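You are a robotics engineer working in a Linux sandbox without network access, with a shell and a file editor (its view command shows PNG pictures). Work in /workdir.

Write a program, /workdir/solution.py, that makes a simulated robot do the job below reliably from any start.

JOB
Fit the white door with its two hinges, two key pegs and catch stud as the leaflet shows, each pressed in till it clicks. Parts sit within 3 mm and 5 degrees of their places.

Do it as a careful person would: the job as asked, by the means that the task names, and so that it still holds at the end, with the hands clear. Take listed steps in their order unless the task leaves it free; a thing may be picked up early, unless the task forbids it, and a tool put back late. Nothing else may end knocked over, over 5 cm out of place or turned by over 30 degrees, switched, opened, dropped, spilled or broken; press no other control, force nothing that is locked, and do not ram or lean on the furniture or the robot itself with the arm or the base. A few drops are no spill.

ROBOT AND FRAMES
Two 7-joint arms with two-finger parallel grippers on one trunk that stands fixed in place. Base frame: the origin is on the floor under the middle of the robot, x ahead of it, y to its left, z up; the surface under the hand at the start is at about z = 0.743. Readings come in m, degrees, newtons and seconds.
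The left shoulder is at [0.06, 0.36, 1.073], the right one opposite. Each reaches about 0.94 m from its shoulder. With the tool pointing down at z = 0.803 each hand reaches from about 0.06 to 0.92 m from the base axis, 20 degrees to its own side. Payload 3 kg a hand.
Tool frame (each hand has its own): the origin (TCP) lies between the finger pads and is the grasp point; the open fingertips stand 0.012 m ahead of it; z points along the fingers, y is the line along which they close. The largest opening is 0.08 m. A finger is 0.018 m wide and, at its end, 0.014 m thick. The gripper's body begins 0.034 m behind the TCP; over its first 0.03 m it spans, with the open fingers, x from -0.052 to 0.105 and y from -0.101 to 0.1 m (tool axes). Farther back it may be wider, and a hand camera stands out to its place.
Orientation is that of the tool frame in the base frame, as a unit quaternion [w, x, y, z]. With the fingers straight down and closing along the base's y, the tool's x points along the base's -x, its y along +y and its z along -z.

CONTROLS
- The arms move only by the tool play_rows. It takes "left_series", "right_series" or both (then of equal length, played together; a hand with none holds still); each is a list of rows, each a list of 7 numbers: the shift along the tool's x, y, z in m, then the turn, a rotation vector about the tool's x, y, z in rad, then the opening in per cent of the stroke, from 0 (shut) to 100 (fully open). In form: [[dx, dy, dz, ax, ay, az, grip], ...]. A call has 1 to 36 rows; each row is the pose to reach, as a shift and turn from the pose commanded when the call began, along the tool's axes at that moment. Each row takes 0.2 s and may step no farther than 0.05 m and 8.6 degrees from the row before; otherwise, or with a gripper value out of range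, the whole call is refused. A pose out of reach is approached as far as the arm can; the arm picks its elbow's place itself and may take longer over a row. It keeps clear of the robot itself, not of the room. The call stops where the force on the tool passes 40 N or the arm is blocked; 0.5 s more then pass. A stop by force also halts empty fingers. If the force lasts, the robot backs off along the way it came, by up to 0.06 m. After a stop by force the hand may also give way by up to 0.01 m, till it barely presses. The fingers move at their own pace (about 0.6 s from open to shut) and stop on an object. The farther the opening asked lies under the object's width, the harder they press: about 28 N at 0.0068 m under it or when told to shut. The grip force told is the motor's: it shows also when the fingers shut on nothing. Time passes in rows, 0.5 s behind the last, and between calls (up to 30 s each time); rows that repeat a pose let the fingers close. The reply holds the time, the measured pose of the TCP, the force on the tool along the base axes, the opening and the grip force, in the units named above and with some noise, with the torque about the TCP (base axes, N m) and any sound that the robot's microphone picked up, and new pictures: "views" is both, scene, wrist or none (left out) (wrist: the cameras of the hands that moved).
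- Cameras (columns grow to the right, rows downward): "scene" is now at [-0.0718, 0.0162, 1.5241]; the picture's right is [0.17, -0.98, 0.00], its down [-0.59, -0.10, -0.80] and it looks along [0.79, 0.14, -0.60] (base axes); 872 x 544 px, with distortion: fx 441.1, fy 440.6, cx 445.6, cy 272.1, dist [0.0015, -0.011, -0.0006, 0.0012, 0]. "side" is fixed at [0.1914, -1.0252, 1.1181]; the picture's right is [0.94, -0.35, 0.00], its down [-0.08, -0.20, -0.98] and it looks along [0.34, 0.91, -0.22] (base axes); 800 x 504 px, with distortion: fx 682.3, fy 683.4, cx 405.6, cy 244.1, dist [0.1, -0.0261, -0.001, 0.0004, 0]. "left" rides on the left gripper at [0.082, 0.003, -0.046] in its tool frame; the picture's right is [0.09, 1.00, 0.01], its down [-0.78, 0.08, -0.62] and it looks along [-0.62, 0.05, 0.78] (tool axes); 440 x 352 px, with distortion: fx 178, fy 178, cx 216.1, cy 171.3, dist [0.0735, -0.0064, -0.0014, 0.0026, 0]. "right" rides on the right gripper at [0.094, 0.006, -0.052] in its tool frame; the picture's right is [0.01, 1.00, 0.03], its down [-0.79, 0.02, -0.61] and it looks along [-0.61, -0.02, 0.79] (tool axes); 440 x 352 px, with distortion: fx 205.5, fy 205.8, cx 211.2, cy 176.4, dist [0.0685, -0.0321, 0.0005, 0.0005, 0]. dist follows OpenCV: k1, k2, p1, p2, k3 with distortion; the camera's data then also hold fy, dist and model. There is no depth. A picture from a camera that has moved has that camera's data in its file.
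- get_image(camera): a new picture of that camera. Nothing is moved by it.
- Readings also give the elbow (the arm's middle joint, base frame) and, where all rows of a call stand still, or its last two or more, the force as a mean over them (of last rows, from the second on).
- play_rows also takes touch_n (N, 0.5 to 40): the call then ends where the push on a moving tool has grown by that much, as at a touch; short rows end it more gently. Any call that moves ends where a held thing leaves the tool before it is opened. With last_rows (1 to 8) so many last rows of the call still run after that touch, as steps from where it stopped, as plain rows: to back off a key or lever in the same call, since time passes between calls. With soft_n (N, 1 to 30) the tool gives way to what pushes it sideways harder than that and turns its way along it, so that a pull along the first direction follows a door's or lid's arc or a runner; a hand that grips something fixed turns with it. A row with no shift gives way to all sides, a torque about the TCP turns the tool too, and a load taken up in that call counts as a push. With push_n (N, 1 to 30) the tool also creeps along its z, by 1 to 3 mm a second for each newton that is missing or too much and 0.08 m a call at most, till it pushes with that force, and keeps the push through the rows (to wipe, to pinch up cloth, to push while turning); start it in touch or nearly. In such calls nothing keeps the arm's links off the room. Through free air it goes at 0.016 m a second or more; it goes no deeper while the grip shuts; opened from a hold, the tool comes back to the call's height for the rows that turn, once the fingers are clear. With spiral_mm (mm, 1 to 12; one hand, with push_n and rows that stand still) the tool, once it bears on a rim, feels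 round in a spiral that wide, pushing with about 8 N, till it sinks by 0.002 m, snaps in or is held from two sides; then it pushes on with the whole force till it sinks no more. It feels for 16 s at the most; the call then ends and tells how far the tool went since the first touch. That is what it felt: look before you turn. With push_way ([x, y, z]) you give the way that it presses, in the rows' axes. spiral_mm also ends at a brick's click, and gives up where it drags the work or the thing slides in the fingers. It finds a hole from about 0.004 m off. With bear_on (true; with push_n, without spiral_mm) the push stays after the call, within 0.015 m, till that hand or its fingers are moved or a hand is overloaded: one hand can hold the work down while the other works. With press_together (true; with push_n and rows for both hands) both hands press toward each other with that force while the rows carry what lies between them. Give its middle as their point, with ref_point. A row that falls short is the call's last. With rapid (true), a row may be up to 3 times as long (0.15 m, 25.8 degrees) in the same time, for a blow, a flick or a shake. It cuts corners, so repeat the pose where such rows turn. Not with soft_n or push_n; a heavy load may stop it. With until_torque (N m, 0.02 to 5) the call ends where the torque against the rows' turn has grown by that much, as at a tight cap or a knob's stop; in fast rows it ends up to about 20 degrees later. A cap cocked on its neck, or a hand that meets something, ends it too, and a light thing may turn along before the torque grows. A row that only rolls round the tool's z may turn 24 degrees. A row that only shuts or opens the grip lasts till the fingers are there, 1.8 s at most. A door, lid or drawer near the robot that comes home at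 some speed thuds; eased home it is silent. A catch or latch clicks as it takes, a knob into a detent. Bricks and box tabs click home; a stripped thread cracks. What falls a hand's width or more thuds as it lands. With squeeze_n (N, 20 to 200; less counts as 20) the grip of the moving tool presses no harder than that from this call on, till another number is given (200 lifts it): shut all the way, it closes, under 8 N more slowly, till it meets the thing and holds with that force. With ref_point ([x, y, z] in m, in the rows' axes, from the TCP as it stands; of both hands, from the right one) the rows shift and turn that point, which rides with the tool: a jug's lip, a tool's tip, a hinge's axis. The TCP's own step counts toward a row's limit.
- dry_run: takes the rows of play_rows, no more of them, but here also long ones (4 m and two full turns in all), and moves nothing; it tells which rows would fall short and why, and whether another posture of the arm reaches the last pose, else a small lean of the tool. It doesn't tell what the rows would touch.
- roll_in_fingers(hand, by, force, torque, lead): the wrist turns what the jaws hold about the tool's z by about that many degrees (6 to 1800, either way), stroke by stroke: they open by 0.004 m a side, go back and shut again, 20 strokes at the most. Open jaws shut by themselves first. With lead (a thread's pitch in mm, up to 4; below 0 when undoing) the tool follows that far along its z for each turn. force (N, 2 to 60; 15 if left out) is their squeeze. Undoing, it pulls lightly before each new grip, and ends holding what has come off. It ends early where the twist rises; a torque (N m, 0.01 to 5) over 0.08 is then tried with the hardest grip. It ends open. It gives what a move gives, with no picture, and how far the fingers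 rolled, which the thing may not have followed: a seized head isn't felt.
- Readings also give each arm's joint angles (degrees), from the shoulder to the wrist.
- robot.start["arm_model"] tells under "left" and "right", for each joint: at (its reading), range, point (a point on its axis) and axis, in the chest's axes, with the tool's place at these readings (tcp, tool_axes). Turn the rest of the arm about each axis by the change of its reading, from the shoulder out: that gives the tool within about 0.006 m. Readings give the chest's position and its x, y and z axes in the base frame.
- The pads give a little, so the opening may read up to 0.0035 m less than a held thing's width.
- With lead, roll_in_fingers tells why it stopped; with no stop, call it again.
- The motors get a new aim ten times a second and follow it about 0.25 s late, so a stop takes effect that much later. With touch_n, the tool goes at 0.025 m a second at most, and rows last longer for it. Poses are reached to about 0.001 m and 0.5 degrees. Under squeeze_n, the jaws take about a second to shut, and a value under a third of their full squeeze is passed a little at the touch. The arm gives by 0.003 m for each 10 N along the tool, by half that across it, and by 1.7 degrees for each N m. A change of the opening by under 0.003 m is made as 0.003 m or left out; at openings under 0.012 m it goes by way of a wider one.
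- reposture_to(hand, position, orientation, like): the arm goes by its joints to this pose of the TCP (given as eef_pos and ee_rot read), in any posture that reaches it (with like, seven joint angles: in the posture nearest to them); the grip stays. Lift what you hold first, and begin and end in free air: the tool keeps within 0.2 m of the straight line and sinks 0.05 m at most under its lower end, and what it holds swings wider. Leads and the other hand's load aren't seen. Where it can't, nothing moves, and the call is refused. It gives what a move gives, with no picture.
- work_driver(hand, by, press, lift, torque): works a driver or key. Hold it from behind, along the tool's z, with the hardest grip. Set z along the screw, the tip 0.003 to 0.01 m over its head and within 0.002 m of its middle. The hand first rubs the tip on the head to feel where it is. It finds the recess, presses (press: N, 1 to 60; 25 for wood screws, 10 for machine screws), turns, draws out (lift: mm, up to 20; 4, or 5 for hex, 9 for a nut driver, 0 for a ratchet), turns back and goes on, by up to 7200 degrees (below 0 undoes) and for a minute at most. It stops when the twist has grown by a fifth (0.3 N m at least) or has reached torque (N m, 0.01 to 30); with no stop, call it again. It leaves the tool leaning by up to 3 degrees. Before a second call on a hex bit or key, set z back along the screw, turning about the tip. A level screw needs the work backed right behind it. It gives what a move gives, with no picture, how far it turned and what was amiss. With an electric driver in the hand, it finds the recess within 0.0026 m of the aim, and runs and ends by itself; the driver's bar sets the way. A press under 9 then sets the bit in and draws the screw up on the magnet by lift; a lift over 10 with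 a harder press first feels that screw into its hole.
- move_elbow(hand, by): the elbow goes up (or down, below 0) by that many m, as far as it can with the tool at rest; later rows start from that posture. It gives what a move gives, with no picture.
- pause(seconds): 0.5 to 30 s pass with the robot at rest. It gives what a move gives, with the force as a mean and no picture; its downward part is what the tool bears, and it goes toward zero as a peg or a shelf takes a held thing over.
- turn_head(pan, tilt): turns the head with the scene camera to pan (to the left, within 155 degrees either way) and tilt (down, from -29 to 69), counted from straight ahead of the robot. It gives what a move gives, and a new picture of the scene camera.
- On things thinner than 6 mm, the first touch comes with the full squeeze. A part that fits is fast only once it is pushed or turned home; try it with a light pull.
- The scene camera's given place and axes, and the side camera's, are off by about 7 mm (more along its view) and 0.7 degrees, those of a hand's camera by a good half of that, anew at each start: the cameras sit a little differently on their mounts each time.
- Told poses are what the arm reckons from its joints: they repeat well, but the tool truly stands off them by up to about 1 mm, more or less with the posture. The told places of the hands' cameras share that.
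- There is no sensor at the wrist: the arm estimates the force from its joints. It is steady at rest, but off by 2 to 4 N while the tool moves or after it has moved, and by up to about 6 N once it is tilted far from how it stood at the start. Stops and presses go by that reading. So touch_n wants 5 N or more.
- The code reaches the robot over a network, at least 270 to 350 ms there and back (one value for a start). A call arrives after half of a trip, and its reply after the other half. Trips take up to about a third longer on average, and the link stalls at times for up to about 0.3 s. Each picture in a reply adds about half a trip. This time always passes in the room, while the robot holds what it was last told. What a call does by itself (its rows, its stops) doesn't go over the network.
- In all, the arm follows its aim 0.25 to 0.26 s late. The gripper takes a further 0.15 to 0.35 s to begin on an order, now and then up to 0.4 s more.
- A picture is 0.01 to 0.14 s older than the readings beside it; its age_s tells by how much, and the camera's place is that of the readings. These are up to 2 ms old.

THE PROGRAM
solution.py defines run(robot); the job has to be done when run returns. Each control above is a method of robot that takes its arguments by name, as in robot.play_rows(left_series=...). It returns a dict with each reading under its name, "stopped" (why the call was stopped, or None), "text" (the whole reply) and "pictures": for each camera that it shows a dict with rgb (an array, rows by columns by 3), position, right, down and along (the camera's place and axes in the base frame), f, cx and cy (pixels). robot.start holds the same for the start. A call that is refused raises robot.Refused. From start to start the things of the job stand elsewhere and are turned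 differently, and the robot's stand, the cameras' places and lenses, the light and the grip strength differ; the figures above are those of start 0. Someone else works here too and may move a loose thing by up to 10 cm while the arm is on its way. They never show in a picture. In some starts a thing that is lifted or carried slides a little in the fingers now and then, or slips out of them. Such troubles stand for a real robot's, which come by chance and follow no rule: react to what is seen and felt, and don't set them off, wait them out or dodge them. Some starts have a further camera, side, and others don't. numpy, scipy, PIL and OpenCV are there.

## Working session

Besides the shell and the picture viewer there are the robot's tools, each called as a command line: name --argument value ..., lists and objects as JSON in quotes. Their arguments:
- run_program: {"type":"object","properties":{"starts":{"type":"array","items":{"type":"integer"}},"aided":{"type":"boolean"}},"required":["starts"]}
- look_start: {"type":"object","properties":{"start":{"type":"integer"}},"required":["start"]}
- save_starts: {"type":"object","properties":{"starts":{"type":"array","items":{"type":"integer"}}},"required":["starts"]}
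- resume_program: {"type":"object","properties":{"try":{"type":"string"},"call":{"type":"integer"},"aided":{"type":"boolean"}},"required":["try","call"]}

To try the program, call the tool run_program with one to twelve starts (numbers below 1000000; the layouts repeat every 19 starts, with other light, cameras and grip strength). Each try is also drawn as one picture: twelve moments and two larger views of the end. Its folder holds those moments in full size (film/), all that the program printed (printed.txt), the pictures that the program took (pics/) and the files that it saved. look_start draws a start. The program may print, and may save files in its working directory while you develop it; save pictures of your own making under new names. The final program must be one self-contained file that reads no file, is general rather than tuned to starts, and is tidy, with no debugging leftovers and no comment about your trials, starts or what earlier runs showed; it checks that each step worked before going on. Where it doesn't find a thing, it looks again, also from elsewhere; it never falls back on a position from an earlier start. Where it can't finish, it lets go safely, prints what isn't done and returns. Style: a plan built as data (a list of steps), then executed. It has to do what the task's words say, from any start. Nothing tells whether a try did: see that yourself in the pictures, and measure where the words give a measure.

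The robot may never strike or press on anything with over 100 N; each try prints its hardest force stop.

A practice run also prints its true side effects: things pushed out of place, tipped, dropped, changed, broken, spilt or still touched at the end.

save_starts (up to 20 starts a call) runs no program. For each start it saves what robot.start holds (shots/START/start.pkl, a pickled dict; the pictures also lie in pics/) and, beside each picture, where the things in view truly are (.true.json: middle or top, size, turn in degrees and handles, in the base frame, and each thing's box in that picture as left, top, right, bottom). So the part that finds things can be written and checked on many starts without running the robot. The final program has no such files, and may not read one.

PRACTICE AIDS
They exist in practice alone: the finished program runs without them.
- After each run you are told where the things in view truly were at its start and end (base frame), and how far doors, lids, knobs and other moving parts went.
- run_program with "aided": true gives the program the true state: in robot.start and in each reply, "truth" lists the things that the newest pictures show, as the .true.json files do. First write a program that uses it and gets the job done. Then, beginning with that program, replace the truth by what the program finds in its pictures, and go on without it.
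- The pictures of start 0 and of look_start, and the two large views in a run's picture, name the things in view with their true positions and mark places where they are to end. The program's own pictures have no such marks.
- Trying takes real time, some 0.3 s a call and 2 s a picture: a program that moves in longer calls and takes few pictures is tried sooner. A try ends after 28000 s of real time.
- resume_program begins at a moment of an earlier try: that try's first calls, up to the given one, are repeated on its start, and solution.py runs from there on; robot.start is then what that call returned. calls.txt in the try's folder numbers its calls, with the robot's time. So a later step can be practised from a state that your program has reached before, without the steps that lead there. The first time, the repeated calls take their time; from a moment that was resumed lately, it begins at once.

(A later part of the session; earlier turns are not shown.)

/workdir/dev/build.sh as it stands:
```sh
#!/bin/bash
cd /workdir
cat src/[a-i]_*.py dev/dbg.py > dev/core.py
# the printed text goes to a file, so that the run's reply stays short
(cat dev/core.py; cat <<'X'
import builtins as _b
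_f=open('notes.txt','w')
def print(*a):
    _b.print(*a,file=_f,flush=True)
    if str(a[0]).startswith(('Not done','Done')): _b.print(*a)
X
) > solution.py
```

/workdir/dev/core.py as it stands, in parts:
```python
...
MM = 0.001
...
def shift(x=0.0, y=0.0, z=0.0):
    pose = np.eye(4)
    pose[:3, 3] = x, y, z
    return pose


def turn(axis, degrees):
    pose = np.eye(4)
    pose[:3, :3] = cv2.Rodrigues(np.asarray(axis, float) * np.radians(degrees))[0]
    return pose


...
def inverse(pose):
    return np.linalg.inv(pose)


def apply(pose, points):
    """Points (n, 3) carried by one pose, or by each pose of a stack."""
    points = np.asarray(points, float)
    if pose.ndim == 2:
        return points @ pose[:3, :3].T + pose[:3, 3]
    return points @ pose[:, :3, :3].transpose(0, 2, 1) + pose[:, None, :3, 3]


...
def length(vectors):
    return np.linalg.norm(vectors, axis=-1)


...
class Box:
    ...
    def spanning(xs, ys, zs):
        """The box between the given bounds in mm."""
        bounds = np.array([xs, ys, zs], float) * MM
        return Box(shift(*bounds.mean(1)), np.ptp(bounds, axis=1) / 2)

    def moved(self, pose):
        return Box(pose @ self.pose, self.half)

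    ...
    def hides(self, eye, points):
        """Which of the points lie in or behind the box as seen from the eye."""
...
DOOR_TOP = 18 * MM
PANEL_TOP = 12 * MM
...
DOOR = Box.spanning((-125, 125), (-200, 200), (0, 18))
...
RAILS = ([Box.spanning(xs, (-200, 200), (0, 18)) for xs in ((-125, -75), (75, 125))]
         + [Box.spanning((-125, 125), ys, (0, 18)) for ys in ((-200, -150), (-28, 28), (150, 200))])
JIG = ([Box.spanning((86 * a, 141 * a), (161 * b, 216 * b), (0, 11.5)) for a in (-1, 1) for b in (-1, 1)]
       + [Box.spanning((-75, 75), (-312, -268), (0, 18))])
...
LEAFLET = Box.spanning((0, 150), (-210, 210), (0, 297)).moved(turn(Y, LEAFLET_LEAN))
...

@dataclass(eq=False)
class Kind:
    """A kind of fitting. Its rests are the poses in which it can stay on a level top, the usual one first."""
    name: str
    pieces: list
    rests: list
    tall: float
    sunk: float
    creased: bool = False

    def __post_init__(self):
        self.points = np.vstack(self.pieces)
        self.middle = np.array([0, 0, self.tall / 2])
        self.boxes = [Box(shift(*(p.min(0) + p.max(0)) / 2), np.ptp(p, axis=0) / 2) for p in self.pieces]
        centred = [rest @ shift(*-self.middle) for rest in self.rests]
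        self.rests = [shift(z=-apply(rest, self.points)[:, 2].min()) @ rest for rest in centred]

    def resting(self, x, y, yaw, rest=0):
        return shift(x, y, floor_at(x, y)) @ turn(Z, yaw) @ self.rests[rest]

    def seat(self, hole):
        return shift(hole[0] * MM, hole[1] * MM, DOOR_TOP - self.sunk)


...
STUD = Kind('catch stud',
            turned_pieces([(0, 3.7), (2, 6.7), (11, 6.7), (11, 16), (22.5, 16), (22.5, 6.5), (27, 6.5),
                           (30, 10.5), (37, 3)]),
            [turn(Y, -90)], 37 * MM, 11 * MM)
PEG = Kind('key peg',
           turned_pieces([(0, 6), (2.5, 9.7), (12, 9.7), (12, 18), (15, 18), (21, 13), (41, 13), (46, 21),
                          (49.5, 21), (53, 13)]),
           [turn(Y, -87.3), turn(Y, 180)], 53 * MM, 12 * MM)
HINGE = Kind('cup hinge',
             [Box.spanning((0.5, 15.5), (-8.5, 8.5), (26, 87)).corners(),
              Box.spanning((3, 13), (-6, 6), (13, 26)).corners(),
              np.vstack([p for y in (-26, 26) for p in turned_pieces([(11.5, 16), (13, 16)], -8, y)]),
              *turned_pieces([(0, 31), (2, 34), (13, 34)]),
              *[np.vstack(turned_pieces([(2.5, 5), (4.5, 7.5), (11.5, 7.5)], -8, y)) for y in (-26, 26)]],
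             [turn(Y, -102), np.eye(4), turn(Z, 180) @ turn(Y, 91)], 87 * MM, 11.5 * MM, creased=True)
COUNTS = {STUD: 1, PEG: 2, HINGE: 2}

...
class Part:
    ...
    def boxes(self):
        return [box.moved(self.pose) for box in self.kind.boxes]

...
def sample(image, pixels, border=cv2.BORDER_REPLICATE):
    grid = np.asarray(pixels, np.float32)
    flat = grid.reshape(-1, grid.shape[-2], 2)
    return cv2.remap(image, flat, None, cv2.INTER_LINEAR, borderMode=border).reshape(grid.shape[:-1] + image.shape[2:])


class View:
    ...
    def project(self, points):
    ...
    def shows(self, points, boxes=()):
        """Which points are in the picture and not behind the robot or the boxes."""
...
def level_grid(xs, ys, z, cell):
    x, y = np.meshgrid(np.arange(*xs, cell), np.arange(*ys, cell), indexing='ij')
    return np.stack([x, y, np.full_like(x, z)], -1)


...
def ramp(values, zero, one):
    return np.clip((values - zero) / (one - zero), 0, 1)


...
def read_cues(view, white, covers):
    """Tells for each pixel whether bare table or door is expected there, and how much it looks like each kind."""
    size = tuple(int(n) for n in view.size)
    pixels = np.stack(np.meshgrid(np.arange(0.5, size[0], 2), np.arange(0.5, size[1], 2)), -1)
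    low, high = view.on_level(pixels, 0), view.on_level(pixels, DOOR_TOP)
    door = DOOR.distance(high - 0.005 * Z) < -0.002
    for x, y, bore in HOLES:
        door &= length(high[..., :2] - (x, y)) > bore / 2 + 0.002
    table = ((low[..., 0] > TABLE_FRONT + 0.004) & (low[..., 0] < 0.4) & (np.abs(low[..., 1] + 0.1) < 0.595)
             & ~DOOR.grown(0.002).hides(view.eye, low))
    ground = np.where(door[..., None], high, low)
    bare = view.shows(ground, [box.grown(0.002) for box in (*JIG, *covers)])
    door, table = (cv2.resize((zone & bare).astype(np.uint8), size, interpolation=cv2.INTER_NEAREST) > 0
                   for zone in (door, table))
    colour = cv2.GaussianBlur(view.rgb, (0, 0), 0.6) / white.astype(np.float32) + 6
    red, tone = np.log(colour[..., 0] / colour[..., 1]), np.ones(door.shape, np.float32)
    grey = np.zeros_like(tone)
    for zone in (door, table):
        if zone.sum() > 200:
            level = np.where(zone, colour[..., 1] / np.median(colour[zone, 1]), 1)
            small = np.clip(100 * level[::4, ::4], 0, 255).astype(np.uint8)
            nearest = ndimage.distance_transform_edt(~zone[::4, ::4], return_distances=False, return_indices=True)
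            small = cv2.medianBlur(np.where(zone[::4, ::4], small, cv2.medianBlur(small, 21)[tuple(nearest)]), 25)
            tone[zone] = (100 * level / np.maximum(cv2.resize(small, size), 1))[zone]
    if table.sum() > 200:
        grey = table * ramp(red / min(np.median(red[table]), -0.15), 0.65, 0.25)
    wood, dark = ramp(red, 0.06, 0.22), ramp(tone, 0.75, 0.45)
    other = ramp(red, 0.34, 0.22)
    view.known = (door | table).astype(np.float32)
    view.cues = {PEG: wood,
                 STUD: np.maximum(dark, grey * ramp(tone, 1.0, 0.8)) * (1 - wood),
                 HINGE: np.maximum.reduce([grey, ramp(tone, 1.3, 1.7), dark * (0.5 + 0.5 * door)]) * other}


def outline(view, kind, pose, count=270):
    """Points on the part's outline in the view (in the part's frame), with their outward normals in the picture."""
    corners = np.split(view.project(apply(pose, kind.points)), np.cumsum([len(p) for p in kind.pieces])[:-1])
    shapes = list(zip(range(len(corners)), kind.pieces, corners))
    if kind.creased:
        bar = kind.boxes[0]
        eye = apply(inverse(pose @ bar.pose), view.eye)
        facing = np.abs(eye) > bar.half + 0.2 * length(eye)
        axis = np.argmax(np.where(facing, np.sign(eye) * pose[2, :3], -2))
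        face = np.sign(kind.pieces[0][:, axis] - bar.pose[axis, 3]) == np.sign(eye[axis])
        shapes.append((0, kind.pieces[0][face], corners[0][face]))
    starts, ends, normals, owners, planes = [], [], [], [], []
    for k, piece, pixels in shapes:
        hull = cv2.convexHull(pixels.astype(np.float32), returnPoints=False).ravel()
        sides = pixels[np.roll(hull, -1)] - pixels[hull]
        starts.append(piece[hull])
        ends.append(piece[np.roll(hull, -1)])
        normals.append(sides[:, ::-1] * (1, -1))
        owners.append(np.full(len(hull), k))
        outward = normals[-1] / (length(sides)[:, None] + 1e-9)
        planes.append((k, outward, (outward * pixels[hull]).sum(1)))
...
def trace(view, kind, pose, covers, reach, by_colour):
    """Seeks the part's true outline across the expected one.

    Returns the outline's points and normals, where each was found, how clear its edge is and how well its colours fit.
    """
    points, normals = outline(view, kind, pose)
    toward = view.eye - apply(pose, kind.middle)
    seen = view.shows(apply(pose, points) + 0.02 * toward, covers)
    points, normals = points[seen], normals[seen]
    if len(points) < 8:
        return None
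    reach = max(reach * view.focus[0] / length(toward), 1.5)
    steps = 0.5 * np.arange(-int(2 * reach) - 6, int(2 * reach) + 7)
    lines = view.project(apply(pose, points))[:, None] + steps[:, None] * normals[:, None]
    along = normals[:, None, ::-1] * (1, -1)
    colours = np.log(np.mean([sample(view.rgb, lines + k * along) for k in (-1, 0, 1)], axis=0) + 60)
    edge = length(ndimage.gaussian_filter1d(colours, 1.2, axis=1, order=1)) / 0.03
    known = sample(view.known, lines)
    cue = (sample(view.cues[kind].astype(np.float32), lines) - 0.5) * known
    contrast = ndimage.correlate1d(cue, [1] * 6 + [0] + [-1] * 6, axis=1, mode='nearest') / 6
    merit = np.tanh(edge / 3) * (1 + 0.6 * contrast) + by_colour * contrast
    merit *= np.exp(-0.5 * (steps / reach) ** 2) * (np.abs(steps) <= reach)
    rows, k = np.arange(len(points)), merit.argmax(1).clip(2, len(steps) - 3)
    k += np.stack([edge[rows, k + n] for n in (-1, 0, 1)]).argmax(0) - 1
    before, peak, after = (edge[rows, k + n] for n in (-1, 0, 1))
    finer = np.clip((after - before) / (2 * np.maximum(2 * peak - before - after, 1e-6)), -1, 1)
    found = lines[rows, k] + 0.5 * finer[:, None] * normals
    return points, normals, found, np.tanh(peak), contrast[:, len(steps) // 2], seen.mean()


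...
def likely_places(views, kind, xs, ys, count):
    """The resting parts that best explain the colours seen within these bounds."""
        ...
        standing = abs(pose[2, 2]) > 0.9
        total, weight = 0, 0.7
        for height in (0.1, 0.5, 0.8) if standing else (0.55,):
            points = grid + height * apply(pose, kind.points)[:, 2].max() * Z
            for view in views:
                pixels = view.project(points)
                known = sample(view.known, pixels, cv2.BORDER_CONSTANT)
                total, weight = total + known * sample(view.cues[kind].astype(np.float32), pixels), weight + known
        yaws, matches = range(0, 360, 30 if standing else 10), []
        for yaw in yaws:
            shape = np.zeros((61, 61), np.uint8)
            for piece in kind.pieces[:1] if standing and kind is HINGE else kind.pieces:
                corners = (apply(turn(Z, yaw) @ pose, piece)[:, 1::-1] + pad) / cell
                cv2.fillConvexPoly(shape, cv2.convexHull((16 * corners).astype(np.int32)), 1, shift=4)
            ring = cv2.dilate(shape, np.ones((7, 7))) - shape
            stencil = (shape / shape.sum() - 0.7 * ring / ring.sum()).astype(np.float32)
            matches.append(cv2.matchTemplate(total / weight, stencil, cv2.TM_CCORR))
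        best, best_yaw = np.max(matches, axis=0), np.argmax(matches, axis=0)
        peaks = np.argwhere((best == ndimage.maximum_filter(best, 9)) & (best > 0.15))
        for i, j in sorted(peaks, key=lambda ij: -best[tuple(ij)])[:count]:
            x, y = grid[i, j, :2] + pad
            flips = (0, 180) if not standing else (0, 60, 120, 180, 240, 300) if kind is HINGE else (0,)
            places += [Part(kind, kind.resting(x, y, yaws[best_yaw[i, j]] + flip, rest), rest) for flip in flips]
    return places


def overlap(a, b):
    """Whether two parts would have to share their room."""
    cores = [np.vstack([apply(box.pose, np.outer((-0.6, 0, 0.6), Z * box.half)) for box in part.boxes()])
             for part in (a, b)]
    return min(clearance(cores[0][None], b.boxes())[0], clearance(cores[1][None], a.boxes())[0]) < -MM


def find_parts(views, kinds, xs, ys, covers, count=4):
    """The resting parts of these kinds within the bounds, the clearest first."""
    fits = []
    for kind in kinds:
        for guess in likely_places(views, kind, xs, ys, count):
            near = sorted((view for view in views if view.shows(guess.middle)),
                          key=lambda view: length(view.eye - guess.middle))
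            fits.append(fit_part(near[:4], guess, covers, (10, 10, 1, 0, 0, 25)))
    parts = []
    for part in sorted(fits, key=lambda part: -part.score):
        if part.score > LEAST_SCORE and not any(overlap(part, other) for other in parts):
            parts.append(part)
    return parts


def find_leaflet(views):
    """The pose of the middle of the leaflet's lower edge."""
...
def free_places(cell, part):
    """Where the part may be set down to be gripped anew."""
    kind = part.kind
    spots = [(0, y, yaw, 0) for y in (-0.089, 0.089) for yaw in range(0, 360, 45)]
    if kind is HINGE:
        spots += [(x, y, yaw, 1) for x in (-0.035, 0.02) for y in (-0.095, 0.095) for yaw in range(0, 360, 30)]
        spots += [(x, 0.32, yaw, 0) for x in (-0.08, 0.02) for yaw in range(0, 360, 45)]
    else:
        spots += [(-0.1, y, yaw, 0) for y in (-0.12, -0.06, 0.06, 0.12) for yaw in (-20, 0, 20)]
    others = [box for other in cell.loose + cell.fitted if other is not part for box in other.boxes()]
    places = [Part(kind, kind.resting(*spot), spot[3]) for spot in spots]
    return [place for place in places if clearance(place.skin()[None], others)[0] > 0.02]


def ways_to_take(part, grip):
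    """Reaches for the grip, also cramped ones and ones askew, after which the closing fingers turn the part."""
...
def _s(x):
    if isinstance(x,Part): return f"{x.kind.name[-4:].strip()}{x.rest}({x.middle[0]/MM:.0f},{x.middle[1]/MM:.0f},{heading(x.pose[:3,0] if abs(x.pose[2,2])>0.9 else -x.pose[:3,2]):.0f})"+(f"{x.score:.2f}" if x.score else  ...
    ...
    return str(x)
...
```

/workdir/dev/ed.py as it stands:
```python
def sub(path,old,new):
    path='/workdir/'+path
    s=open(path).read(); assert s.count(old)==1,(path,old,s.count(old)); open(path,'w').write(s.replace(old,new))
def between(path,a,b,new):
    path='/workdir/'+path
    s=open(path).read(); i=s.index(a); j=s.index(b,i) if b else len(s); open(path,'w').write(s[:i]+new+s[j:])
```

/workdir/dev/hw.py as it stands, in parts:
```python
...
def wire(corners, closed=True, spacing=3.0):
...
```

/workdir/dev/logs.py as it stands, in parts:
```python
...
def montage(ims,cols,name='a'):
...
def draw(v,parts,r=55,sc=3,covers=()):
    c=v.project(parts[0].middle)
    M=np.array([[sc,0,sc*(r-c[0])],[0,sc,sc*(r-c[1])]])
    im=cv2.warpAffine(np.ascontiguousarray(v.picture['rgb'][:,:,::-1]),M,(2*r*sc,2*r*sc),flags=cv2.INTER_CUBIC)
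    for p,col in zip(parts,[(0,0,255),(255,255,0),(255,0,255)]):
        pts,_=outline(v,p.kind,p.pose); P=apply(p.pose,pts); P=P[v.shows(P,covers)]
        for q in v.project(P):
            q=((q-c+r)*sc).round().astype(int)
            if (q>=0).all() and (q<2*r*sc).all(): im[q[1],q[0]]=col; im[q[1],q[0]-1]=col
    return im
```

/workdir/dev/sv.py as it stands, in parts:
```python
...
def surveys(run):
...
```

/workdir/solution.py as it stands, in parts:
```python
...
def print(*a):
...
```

View /workdir/pics/a.png

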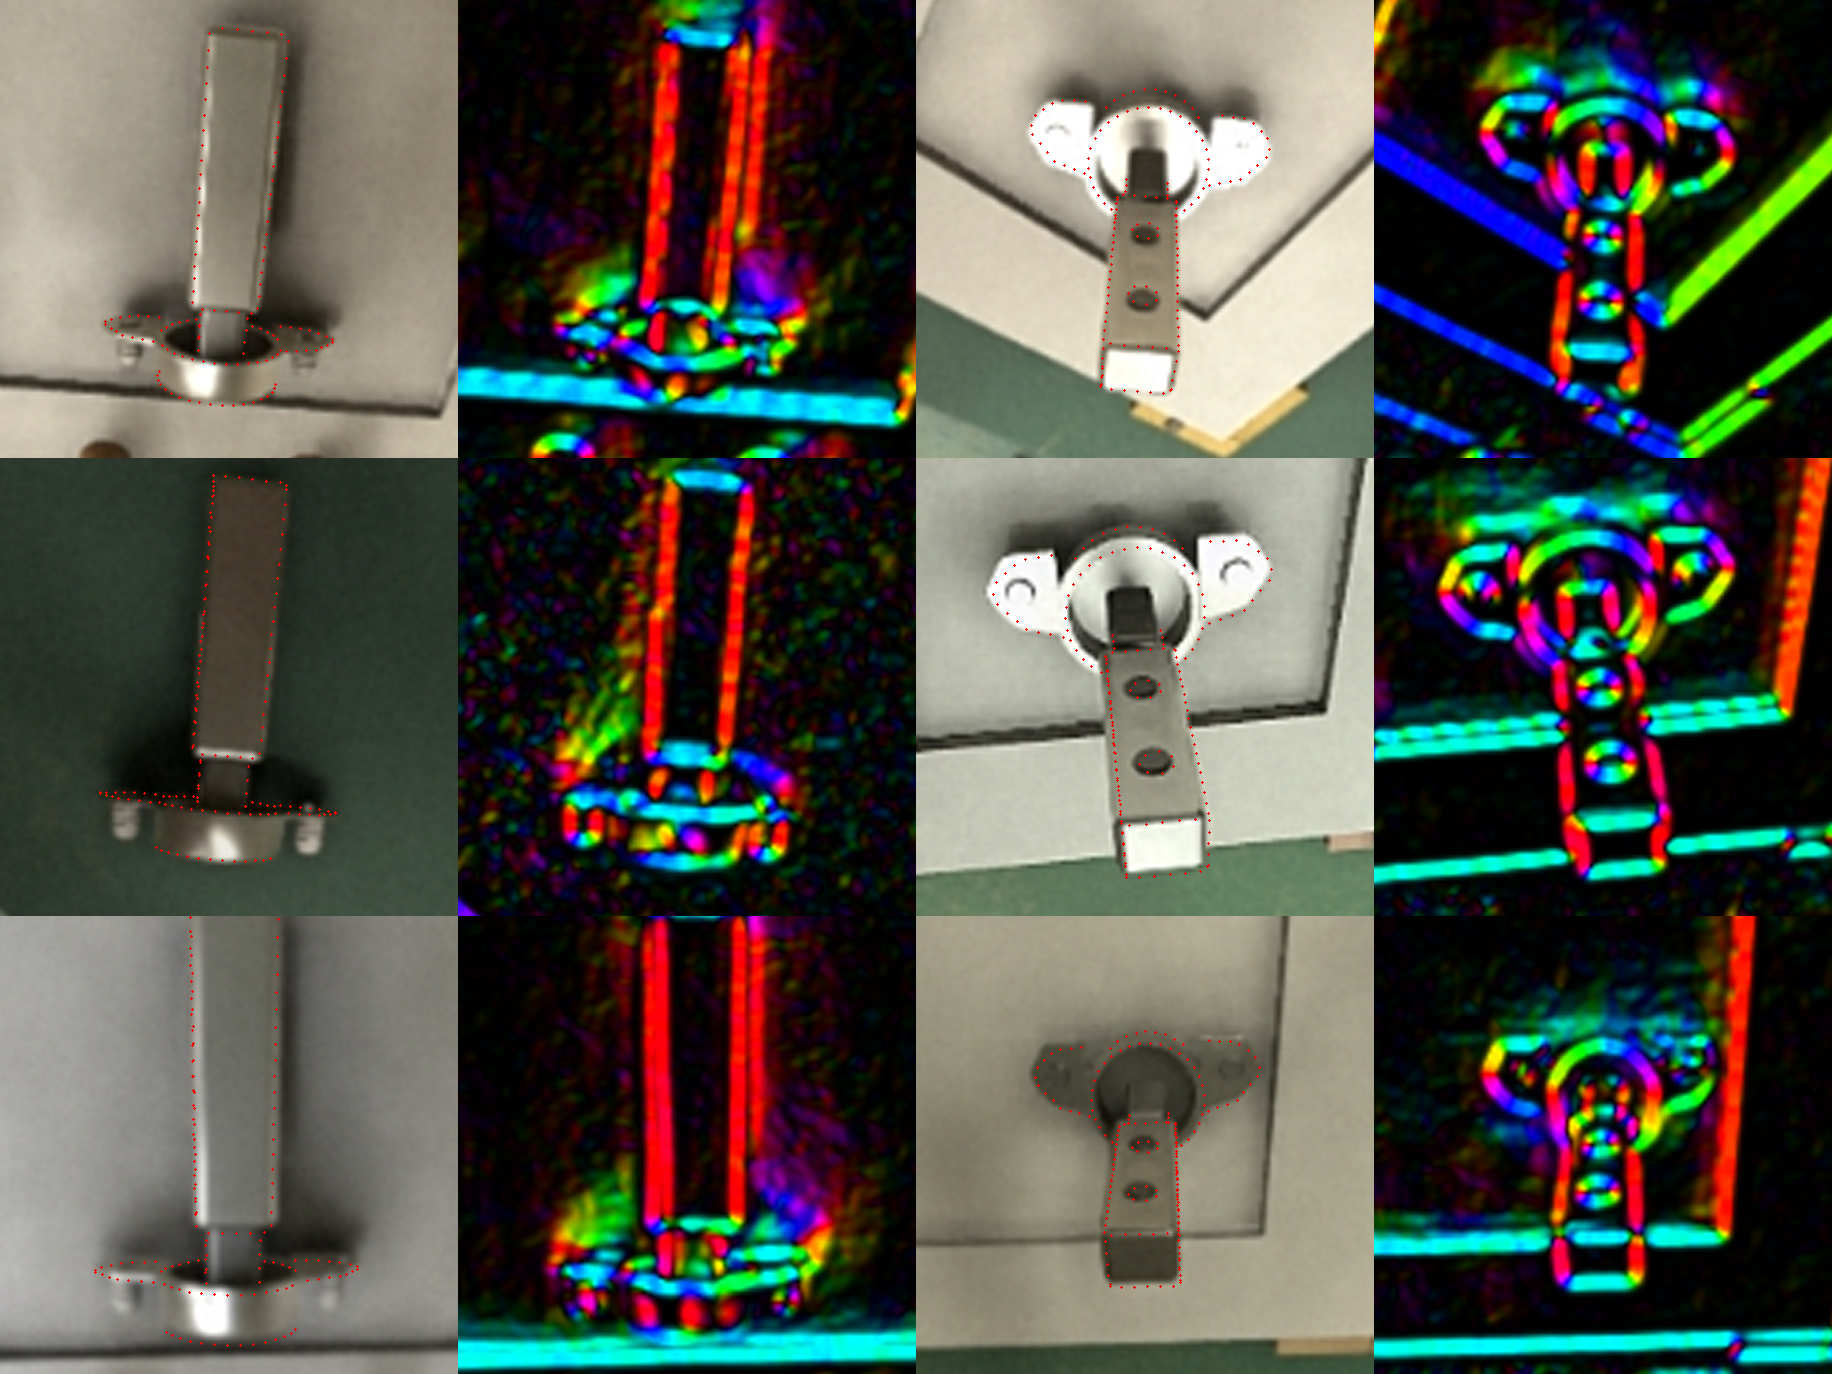

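```bash
cd /workdir && cp -r src src_015 && cd dev && cat > /tmp/e1.py <<'EOF'
from ed import *
sub('src/b_kit.py','''@dataclass(eq=False)
class Kind:''','''def wire(corners):
    """Points along a line with these corners in mm, each followed by the line's direction there."""
    sides = np.diff(np.array(corners, float), axis=0)
    run = np.r_[0, np.cumsum(length(sides))]
    marks = np.arange(run[-1] % 3 / 2 + 1.5, run[-1] - 1, 3)
    side = np.searchsorted(run, marks) - 1
    along = sides[side] / length(sides[side])[:, None]
    return np.hstack([(np.array(corners)[side] + along * (marks - run[side])[:, None]) * MM, along])


def circle(radius):
    return [(radius * np.cos(angle), radius * np.sin(angle)) for angle in np.linspace(0, 2 * np.pi, 49)]


@dataclass(eq=False)
class Kind:''')
sub('src/b_kit.py','''    creased: bool = False
''','')
sub('src/b_kit.py',''', creased=True)
''',''')
ARM_SECTION = [(0.8, -8.2), (0.8, 8.2), (15.2, 8.2), (15.2, -8.2), (0.8, -8.2)]
WING = [(-17, 17), (-16.5, 26), (-12, 32), (-7.5, 34), (1, 27), (4, 17)]
HINGE_EDGES = np.vstack([wire(line) for line in (
    *([(x, y, 26.5), (x, y, 87)] for x, y in ARM_SECTION[1:]),
    *([(x, y, z) for x, y in ARM_SECTION] for z in (26.5, 86.7)),
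    *([(x, y, 13), (x, y, 26)] for x in (3, 13) for y in (-6, 6)),
    *([(x, y, z) for x, y in circle(17.2)] for z in (1, 13)),
    *([(x, side * y, 12.5) for x, y in WING] for side in (-1, 1)),
    *([(0, y, z + screw) for y, z in circle(3.5)] for screw in (44, 70)))])
HINGE_CORE = [Box.spanning((1, 15), (-8, 8), (26.7, 86.5)), Box.spanning((3.2, 12.8), (-5.8, 5.8), (10, 27)),
              Box.spanning((-15, 0), (-27, 27), (11.5, 12.3)),
              *(Box.spanning((-16, 16), (-4.3, 4.3), (1, 12)).moved(turn(Z, yaw)) for yaw in range(0, 180, 30))]
''')
sub('src/e_find.py','''    """Tells for each pixel whether bare table or door is expected there, and how much it looks like each kind."""''',
'''    """Tells for each pixel whether bare table or door is expected there, and how much it looks like a fitting."""''')
sub('src/e_find.py','''    door, table = (cv2.resize((zone & bare).astype(np.uint8), size, interpolation=cv2.INTER_NEAREST) > 0
                   for zone in (door, table))''','''    door, table, bare = (cv2.resize((zone & bare).astype(np.uint8), size, interpolation=cv2.INTER_NEAREST) > 0
                         for zone in (door, table, True))''')
between('src/e_find.py',"    other = ramp(red, 0.34, 0.22)","def outline(",'''    view.known, view.bare = (door | table).astype(np.float32), bare
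    view.cues = {PEG: wood, STUD: np.maximum(dark, grey * ramp(tone, 1.0, 0.8)) * (1 - wood)}
    view.edges = edge_field(view.rgb)


def doubled(vectors):
    """Vectors in a picture with their angles doubled, so that opposite ones are alike."""
    x, y = vectors[..., 0], vectors[..., 1]
    return np.stack([x * x - y * y, 2 * x * y], -1)


def edge_field(rgb):
    """For each pixel the doubled normal of the edge there, about 1 long for a crisp one of any contrast."""
    slopes = np.stack([ndimage.gaussian_filter(np.log(rgb + 30), (0.7, 0.7, 0), order=order)
                       for order in ((0, 1, 0), (1, 0, 0))], -1)
    power = cv2.GaussianBlur((slopes ** 2).sum(-1).mean(-1), (0, 0), 2.2)
    return cv2.GaussianBlur(doubled(slopes).mean(2), (0, 0), 1) / (power + np.median(power) + 6e-4)[..., None]


def creases(view, pose):
    """Points on the edges of a hinge that face the view (in its frame), with their normals in the picture."""
    eye = apply(inverse(pose), view.eye)
    points, along = np.hsplit(HINGE_EDGES[~np.any([box.hides(eye, HINGE_EDGES[:, :3]) for box in HINGE_CORE], 0)], 2)
    along = view.project(apply(pose, points + MM * along)) - view.project(apply(pose, points))
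    keep = length(along) > 0.4 * MM * view.focus[0] / length(points - eye)
    return points[keep], (along[:, ::-1] * (1, -1))[keep] / length(along[keep])[:, None]


''')
between('src/e_find.py',"    shapes = list(zip(range(len(corners))","    starts, ends, normals, owners, planes","")
sub('src/e_find.py',"for k, piece, pixels in shapes:","for k, (piece, pixels) in enumerate(zip(kind.pieces, corners)):")
sub('src/e_find.py',"points, normals = outline(view, kind, pose)\n","points, normals = creases(view, pose) if kind is HINGE else outline(view, kind, pose)\n")
between('src/e_find.py',"    along = normals[:, None, ::-1] * (1, -1)","    merit *= np.exp",'''    if kind is HINGE:
        edge = 1.5 * (sample(view.edges, lines) * doubled(normals)[:, None]).sum(-1)
        merit, likeness = np.tanh(edge / 2), np.tanh(edge)
    else:
        along = normals[:, None, ::-1] * (1, -1)
        colours = np.log(np.mean([sample(view.rgb, lines + k * along) for k in (-1, 0, 1)], axis=0) + 60)
        edge = length(ndimage.gaussian_filter1d(colours, 1.2, axis=1, order=1)) / 0.03
        cue = (sample(view.cues[kind].astype(np.float32), lines) - 0.5) * sample(view.known, lines)
        likeness = ndimage.correlate1d(cue, [1] * 6 + [0] + [-1] * 6, axis=1, mode='nearest') / 6
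        merit = np.tanh(edge / 3) * (1 + 0.6 * likeness) + by_colour * likeness
''')
sub('src/e_find.py',"np.tanh(peak), contrast[:, len(steps) // 2]","np.tanh(peak).clip(0), likeness[:, len(steps) // 2]")
sub('src/e_find.py',"for piece in kind.pieces[:1] if standing and kind is HINGE else kind.pieces:","for piece in kind.pieces:")
sub('src/e_find.py',"            flips = (0, 180) if not standing else (0, 60, 120, 180, 240, 300) if kind is HINGE else (0,)\n","            flips = (0,) if standing else (0, 180)\n")
sub('src/e_find.py',"range(0, 360, 30 if standing else 10)","range(0, 360, 360 if standing else 10)")
sub('src/e_find.py','''def overlap(a, b):''','''def edge_volume(views, grid, heights, ways):
    """For each way, height and point of the grid, how well an edge along that way there agrees with the views."""
    volume = np.zeros((len(heights), *grid.shape[:2], len(ways) + 1), np.float32)
    for view in views:
        flat = (np.stack(np.meshgrid(*map(np.arange, view.size)), -1) - view.centre) / view.focus
        spins = [doubled(way[:2] - flat * way[2]) for way in ways @ view.pose[:3, :3]]
        votes = [np.tanh(-1.5 * (view.edges * spin).sum(-1) / (length(spin) + 0.05)) for spin in spins]
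        votes = (np.stack([*votes, view.bare], -1) * view.bare[..., None]).astype(np.float32)
        near = np.nonzero(length(grid - view.eye) < 0.42)
        for layer, height in zip(volume, heights):
            pixels = view.project(grid[near] + height * Z).round().astype(int)
            inside = ((pixels >= 0) & (pixels < view.size)).all(-1)
            layer[near[0][inside], near[1][inside]] += votes[pixels[inside, 1], pixels[inside, 0]]
    return [volume[..., k] / (volume[..., -1] + 0.5) for k in range(len(ways))]


def likely_hinges(views, xs, ys, count):
    """The resting hinges that best explain the edges seen within these bounds."""
    cell, pad = 0.003, 20
    grid = level_grid(*(np.add(bounds, (-pad * cell, pad * cell)) for bounds in (xs, ys)), 0, cell)
    ways = np.array([Z, *(turn(Z, yaw)[:3, 0] for yaw in np.arange(0, 180, 22.5))])
    volume = edge_volume(views, grid, np.arange(0, DOOR_TOP + HINGE.tall + 2 * cell, cell), ways)
    spots, yaws, places = grid[pad:-pad, pad:-pad], range(0, 360, 6), []
    outside = (np.abs(spots[..., :2]) - DOOR.half[:2]).max(-1)
    floors = [(0, outside > 0), (PANEL_TOP, outside < -0.03), (DOOR_TOP, outside < 0.02)]
    for rest, pose in enumerate(HINGE.rests):
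        eyes = apply(inverse(pose), [(x, y, 0.25) for x, y in circle(0.12)[1::6]])
        hidden = np.any([[box.hides(eye, HINGE_EDGES[:, :3]) for eye in eyes] for box in HINGE_CORE], 0).mean(0)
        edges, peaks = HINGE_EDGES[hidden < 0.6][::2], []
        for floor, zone in floors:
            if not zone.any():
                continue
            rows, columns = ndimage.find_objects(zone.astype(int))[0]
            matches = []
            for yaw in yaws:
                placed = shift(z=floor) @ turn(Z, yaw) @ pose
                nearness = np.abs(edges[:, 3:] @ placed[:3, :3].T @ ways.T)
                cells = np.c_[nearness.argmax(1), (apply(placed, edges[:, :3]) / cell).round().astype(int) + (pad, pad, 0)]
                cells = cells[nearness.max(1) > 0.85]
                matches.append(sum(volume[way][k, i:, j:][rows, columns] for way, i, j, k in cells) / len(cells))
            best, best_yaw = np.max(matches, axis=0) * zone[rows, columns], np.argmax(matches, axis=0)
            peaks += [Part(HINGE, shift(*spots[rows, columns][i, j, :2], floor) @ turn(Z, yaws[best_yaw[i, j]]) @ pose,
                           rest, best[i, j])
                      for i, j in np.argwhere((best == ndimage.maximum_filter(best, 9)) & (best > 0.15))]
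        places += sorted(peaks, key=lambda part: -part.score)[:count]
    return places


def overlap(a, b):''')
sub('src/e_find.py',"for guess in likely_places(views, kind, xs, ys, count):","for guess in likely_hinges(views, xs, ys, count) if kind is HINGE else likely_places(views, kind, xs, ys, count):")
EOF
PYTHONPATH=. python /tmp/e1.py && ./build.sh && cat > t7.py <<'EOF'
from sv import *
import time
from core import _s
for run,n,vs,fitted,tr in surveys(sys.argv[1]):
    lf=LEAFLET.moved(find_leaflet(vs)); cov=[lf]+[b for p in fitted for b in p.boxes()]
    for v in vs: read_cues(v,v.white,cov)
    t=time.time(); gs=likely_hinges(vs,(-0.21,0.3),(-0.5,0.5),6); t1=time.time()
    ps=find_parts(vs,[HINGE],(-0.21,0.3),(-0.5,0.5),cov+JIG+RAILS,6)
    T=[t_ for t_ in tr if t_[0] is HINGE]
    print(run,n,f'{t1-t:.1f}s {time.time()-t1:.1f}s','truth',[((x[1]/MM).round().tolist(),x[2]) for x in T])
    print('   guess',_s(sorted(gs,key=lambda p:-p.score)[:6]))
    print('   found',' '.join(_s(p)+f"[{min([length(x[1]-p.middle) for x in T],default=9)/MM:.1f}]" for p in ps[:5]),flush=True)
EOF
python t7.py '015_start[0]' ; python t7.py '015_start1[0]'; python t7.py '012_start[0135]'
```

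```text
015_start0 0 3.2s 3.6s truth [([-104.0, 389.0, 10.0], 103), ([73.0, 292.0, 10.0], 103)]
   guess inge0(72,292,-150)0.25 inge0(-135,-110,-90)0.23 inge2(-126,-254,-162)0.22 inge0(-135,112,90)0.21 inge2(-135,-128,-90)0.21 inge0(-135,85,90)0.21
   found inge0(73,292,-150)0.45[0.2]
015_start0 1 3.4s 3.8s truth [([-104.0, 389.0, 10.0], 103), ([98.0, -74.0, 34.0], 90)]
   guess inge0(-135,-131,-90)0.22 inge0(-135,-110,-90)0.22 inge2(-135,-128,-90)0.21 inge0(-135,88,90)0.21 inge2(-135,-110,90)0.21 inge0(-135,112,90)0.21
   found inge2(97,-74,155)0.36[1.0]
015_start0 2 3.2s 3.7s truth [([-0.0, 90.0, 22.0], 103), ([98.0, -74.0, 34.0], 90)]
   guess inge0(0,91,-90)0.36 inge2(0,91,-90)0.31 inge2(0,91,-90)0.29 inge0(0,109,96)0.27 inge2(0,118,90)0.25 inge0(0,91,-90)0.24
   found inge0(1,90,-89)0.50[1.9]
015_start0 3 3.2s 3.6s truth [([100.0, -69.0, 34.0], 90)]
   guess inge0(-135,-116,-90)0.23 inge0(-135,-134,-90)0.23 inge2(-135,-128,-90)0.21 inge0(-135,85,90)0.21 inge0(-135,112,90)0.21 inge2(-135,-86,90)0.20
   found inge0(-134,-133,-90)0.20[243.5]
015_start10 0 3.1s 3.4s truth [([142.0, 291.0, 10.0], 103), ([-76.0, 332.0, 10.0], 103)]
   guess inge0(-75,331,36)0.39 inge2(-78,331,36)0.35 inge0(-102,313,-144)0.31 inge2(-99,316,-144)0.30 inge0(141,292,-96)0.28 inge2(150,295,-90)0.25
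   found inge0(-75,332,34)0.49[1.0] inge0(141,291,-100)0.37[1.3] inge2(-84,-60,90)0.22[392.3]
015_start10 1 3.0s 3.6s truth [([142.0, 291.0, 10.0], 103), ([0.0, 91.0, 22.0], 103)]
   guess inge0(0,91,-90)0.35 inge0(141,292,-96)0.27 inge2(3,94,-90)0.27 inge0(0,112,96)0.26 inge2(0,91,-90)0.25 inge2(150,295,-90)0.25
   found inge0(1,90,-89)0.44[1.6] inge0(141,291,-100)0.38[1.3]
015_start10 2 3.1s 3.7s truth [([-1.0, -91.0, 22.0], 103), ([0.0, 91.0, 22.0], 103)]
   guess inge0(0,-92,90)0.34 inge0(0,91,-90)0.33 inge2(3,-107,-96)0.28 inge2(0,-92,90)0.27 inge2(3,94,-90)0.27 inge0(0,-110,-96)0.27
   found inge0(-0,-91,90)0.45[0.4] inge0(1,90,-90)0.43[1.5]
015_start10 3 3.2s 4.0s truth [([21.0, -102.0, 22.0], 103), ([0.0, 91.0, 22.0], 103)]
   guess inge0(0,91,-90)0.34 inge0(21,-104,84)0.32 inge2(27,-107,78)0.30 inge2(3,94,-90)0.27 inge2(24,-107,78)0.27 inge2(0,91,-90)0.26
   found inge0(23,-102,85)0.48[1.8] inge0(1,90,-89)0.43[1.9]
012_start0 0 3.1s 3.3s truth [([-104.0, 389.0, 10.0], 103), ([73.0, 292.0, 10.0], 103)]
   guess inge0(72,292,-150)0.25 inge0(-135,-110,-90)0.23 inge0(-135,-125,-90)0.22 inge2(-126,-254,-162)0.21 inge0(-135,94,90)0.21 inge0(-135,112,90)0.21
   found inge0(73,292,-150)0.45[0.4] inge2(-103,392,-138)0.30[8.2]
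012_start0 1 3.1s 3.5s truth [([-104.0, 389.0, 10.0], 103), ([73.0, 292.0, 10.0], 103)]
   guess inge0(72,292,-150)0.24 inge0(-135,-110,-90)0.22 inge0(-135,-128,-90)0.22 inge2(-126,-254,-162)0.22 inge0(-135,85,90)0.21 inge2(-135,-128,-90)0.21
   found inge0(73,293,-150)0.43[0.3]
012_start0 2 3.1s 3.5s truth [([-104.0, 389.0, 10.0], 103), ([73.0, 292.0, 10.0], 103)]
   guess inge0(72,292,-150)0.24 inge0(-135,-113,-90)0.23 inge2(-126,-254,-162)0.23 inge0(-135,-134,-90)0.22 inge2(-135,-128,-90)0.21 inge2(-135,-113,90)0.21
   found inge0(73,293,-149)0.45[0.3] inge2(-103,393,-140)0.26[9.8]
012_start0 3 3.2s 3.9s truth [([-104.0, 389.0, 10.0], 103), ([-50.0, -105.0, 55.0], 0)]
   guess inge1(-51,-104,30)0.34 inge1(-51,-107,30)0.21 inge0(-135,-110,-90)0.21 inge0(198,145,-168)0.21 inge2(-135,-128,-90)0.21 inge2(-135,-113,-90)0.20
   found inge1(-50,-105,30)0.45[0.7] inge0(-104,388,-135)0.40[2.0]
012_start0 4 3.2s 4.2s truth [([-47.0, -102.0, 55.0], 0), ([-116.0, -116.0, 22.0], 113)]
   guess inge1(-48,-101,30)0.34 inge1(-48,-101,30)0.22 inge0(213,148,-168)0.20 inge0(195,145,-168)0.20 inge0(-135,91,90)0.20 inge0(-135,-59,-90)0.20
   found inge1(-47,-102,30)0.45[0.8] inge0(-119,-111,1)0.25[8.3]
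012_start1 0 3.2s 3.7s truth [([25.0, 308.0, 9.0], 103), ([-145.0, 323.0, 9.0], 103)]
   guess inge0(-144,322,60)0.34 inge2(-147,322,60)0.33 inge0(24,310,168)0.32 inge2(30,310,168)0.26 inge0(33,325,168)0.26 inge0(-126,325,60)0.25
   found inge0(-145,323,58)0.57[0.9] inge0(24,309,169)0.39[2.7]
012_start1 1 3.2s 3.8s truth [([25.0, 308.0, 9.0], 103), ([1.0, 92.0, 21.0], 103)]
   guess inge0(24,310,168)0.32 inge0(0,94,-90)0.31 inge2(3,94,-90)0.27 inge2(3,94,-90)0.27 inge0(33,325,168)0.26 inge2(30,310,168)0.26
   found inge0(1,92,-89)0.49[1.0] inge0(24,309,169)0.39[2.0] inge2(-132,-1,-89)0.23[162.9]
012_start1 2 3.2s 3.8s truth [([-4.0, 86.0, 43.0], 105), ([0.0, 93.0, 21.0], 103)]
   guess inge0(0,94,-90)0.23 inge2(3,97,-90)0.22 inge0(-3,97,-90)0.22 inge2(0,97,-90)0.22 inge0(-132,7,90)0.21 inge0(-132,-8,-90)0.21
   found inge0(1,94,-89)0.28[1.2] inge0(-132,-7,-89)0.24[158.3] inge2(-132,84,90)0.20[128.1]
012_start3 0 3.2s 3.6s truth [([-3.0, 319.0, 9.0], 103), ([126.0, 256.0, 9.0], 103)]
   guess inge0(123,256,-18)0.48 inge0(-3,319,60)0.41 inge0(105,262,162)0.36 inge2(-3,316,60)0.35 inge2(126,256,-18)0.35 inge0(-15,295,-120)0.33
   found inge0(125,256,-17)0.56[0.3] inge0(-3,320,62)0.47[1.1] inge0(-68,70,-91)0.23[258.6]
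012_start3 1 3.1s 3.8s truth [([-22.0, -87.0, 55.0], 0), ([126.0, 256.0, 9.0], 103)]
   guess inge0(126,256,-18)0.47 inge1(-21,-86,-150)0.37 inge0(105,262,162)0.35 inge2(126,256,-18)0.34 inge2(108,262,162)0.29 inge1(-21,-89,-156)0.29
   found inge0(126,256,-18)0.56[0.1] inge1(-22,-87,-148)0.52[0.8] inge0(-134,-136,-88)0.23[130.1] inge0(-69,69,-91)0.22[166.3]
012_start3 2 3.1s 3.8s truth [([-64.0, -117.0, 32.0], 85), ([44.0, -33.0, 24.0], 98)]
   guess inge0(45,-32,-138)0.28 inge2(-66,-119,54)0.25 inge0(45,-32,-138)0.25 inge2(-66,-113,54)0.25 inge0(-69,-95,-90)0.24 inge0(-66,-116,60)0.24
   found inge0(43,-34,-139)0.44[1.1] inge2(-65,-117,55)0.33[2.0] inge2(-69,-61,91)0.22[57.2] inge0(-69,69,-91)0.21[152.2]
012_start5 0 3.2s 3.6s truth [([-19.0, 290.0, 8.0], 103), ([191.0, 278.0, 8.0], 103)]
   guess inge0(-18,289,-114)0.28 inge0(189,277,144)0.27 inge2(-18,292,-114)0.23 inge2(-135,-128,-90)0.22 inge0(-135,-131,-90)0.22 inge2(195,280,138)0.21
   found inge0(-19,288,-114)0.45[1.5] inge0(192,279,140)0.38[1.6]
012_start5 1 3.2s 3.7s truth [([-57.0, -94.0, 54.0], 0), ([191.0, 278.0, 8.0], 103)]
   guess inge1(-57,-95,0)0.35 inge1(-57,-95,0)0.27 inge0(189,277,144)0.26 inge2(-66,-95,90)0.23 inge2(198,280,138)0.23 inge0(-66,-98,90)0.23
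   found inge1(-56,-94,0)0.48[1.1] inge0(192,280,140)0.39[1.9]
012_start5 3 3.1s 3.8s truth [([7.0, -70.0, 27.0], 91), ([-55.0, -146.0, 32.0], 84)]
   guess inge2(-54,-146,66)0.30 inge2(6,-71,-144)0.28 inge0(-60,-158,-108)0.27 inge2(-66,-143,-90)0.26 inge0(-54,-143,66)0.25 inge2(-66,-107,90)0.25
   found inge2(6,-71,-142)0.43[1.7] inge2(-55,-147,65)0.35[1.9] inge1(-215,-223,47)0.21[178.3]
```

```bash
cd /workdir/dev && cat >> logs.py <<'EOF'
def gim(g):
    h=(np.arctan2(g[...,1],g[...,0])%(2*np.pi))/np.pi*90
    return cv2.cvtColor(np.stack([h,255+0*h,255*length(g).clip(0,1)],-1).astype(np.uint8),cv2.COLOR_HSV2BGR)
def crop(im,c,r,sc):
    M=np.array([[sc,0,sc*(r-c[0])],[0,sc,sc*(r-c[1])]]); return cv2.warpAffine(np.ascontiguousarray(im),M,(int(2*r*sc),)*2,flags=cv2.INTER_CUBIC)
EOF
sed -i 's/pts,_=outline(v,p.kind,p.pose)/pts,_=creases(v,p.pose) if p.kind is HINGE else outline(v,p.kind,p.pose)/' logs.py
cat > t8.py <<'EOF'
from sv import *
ims=[]
for run,n,vs,fitted,tr in surveys('015_start0'):
    if n not in (0,3): continue
    p=Part(HINGE,HINGE.resting(-0.104,0.389,-136)) if n==0 else Part(HINGE,HINGE.resting(0.1,-0.069,155-180,2))
    for v in sorted([v for v in vs if v.shows(p.middle)],key=lambda v:length(v.eye-p.middle))[:6]:
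        c=v.project(p.middle)
        ims+=[draw(v,[p],50,3),crop(gim(edge_field(v.rgb)),c,50,3)]
montage(ims,6)
EOF
python t8.py
```

```text
(no output)
```

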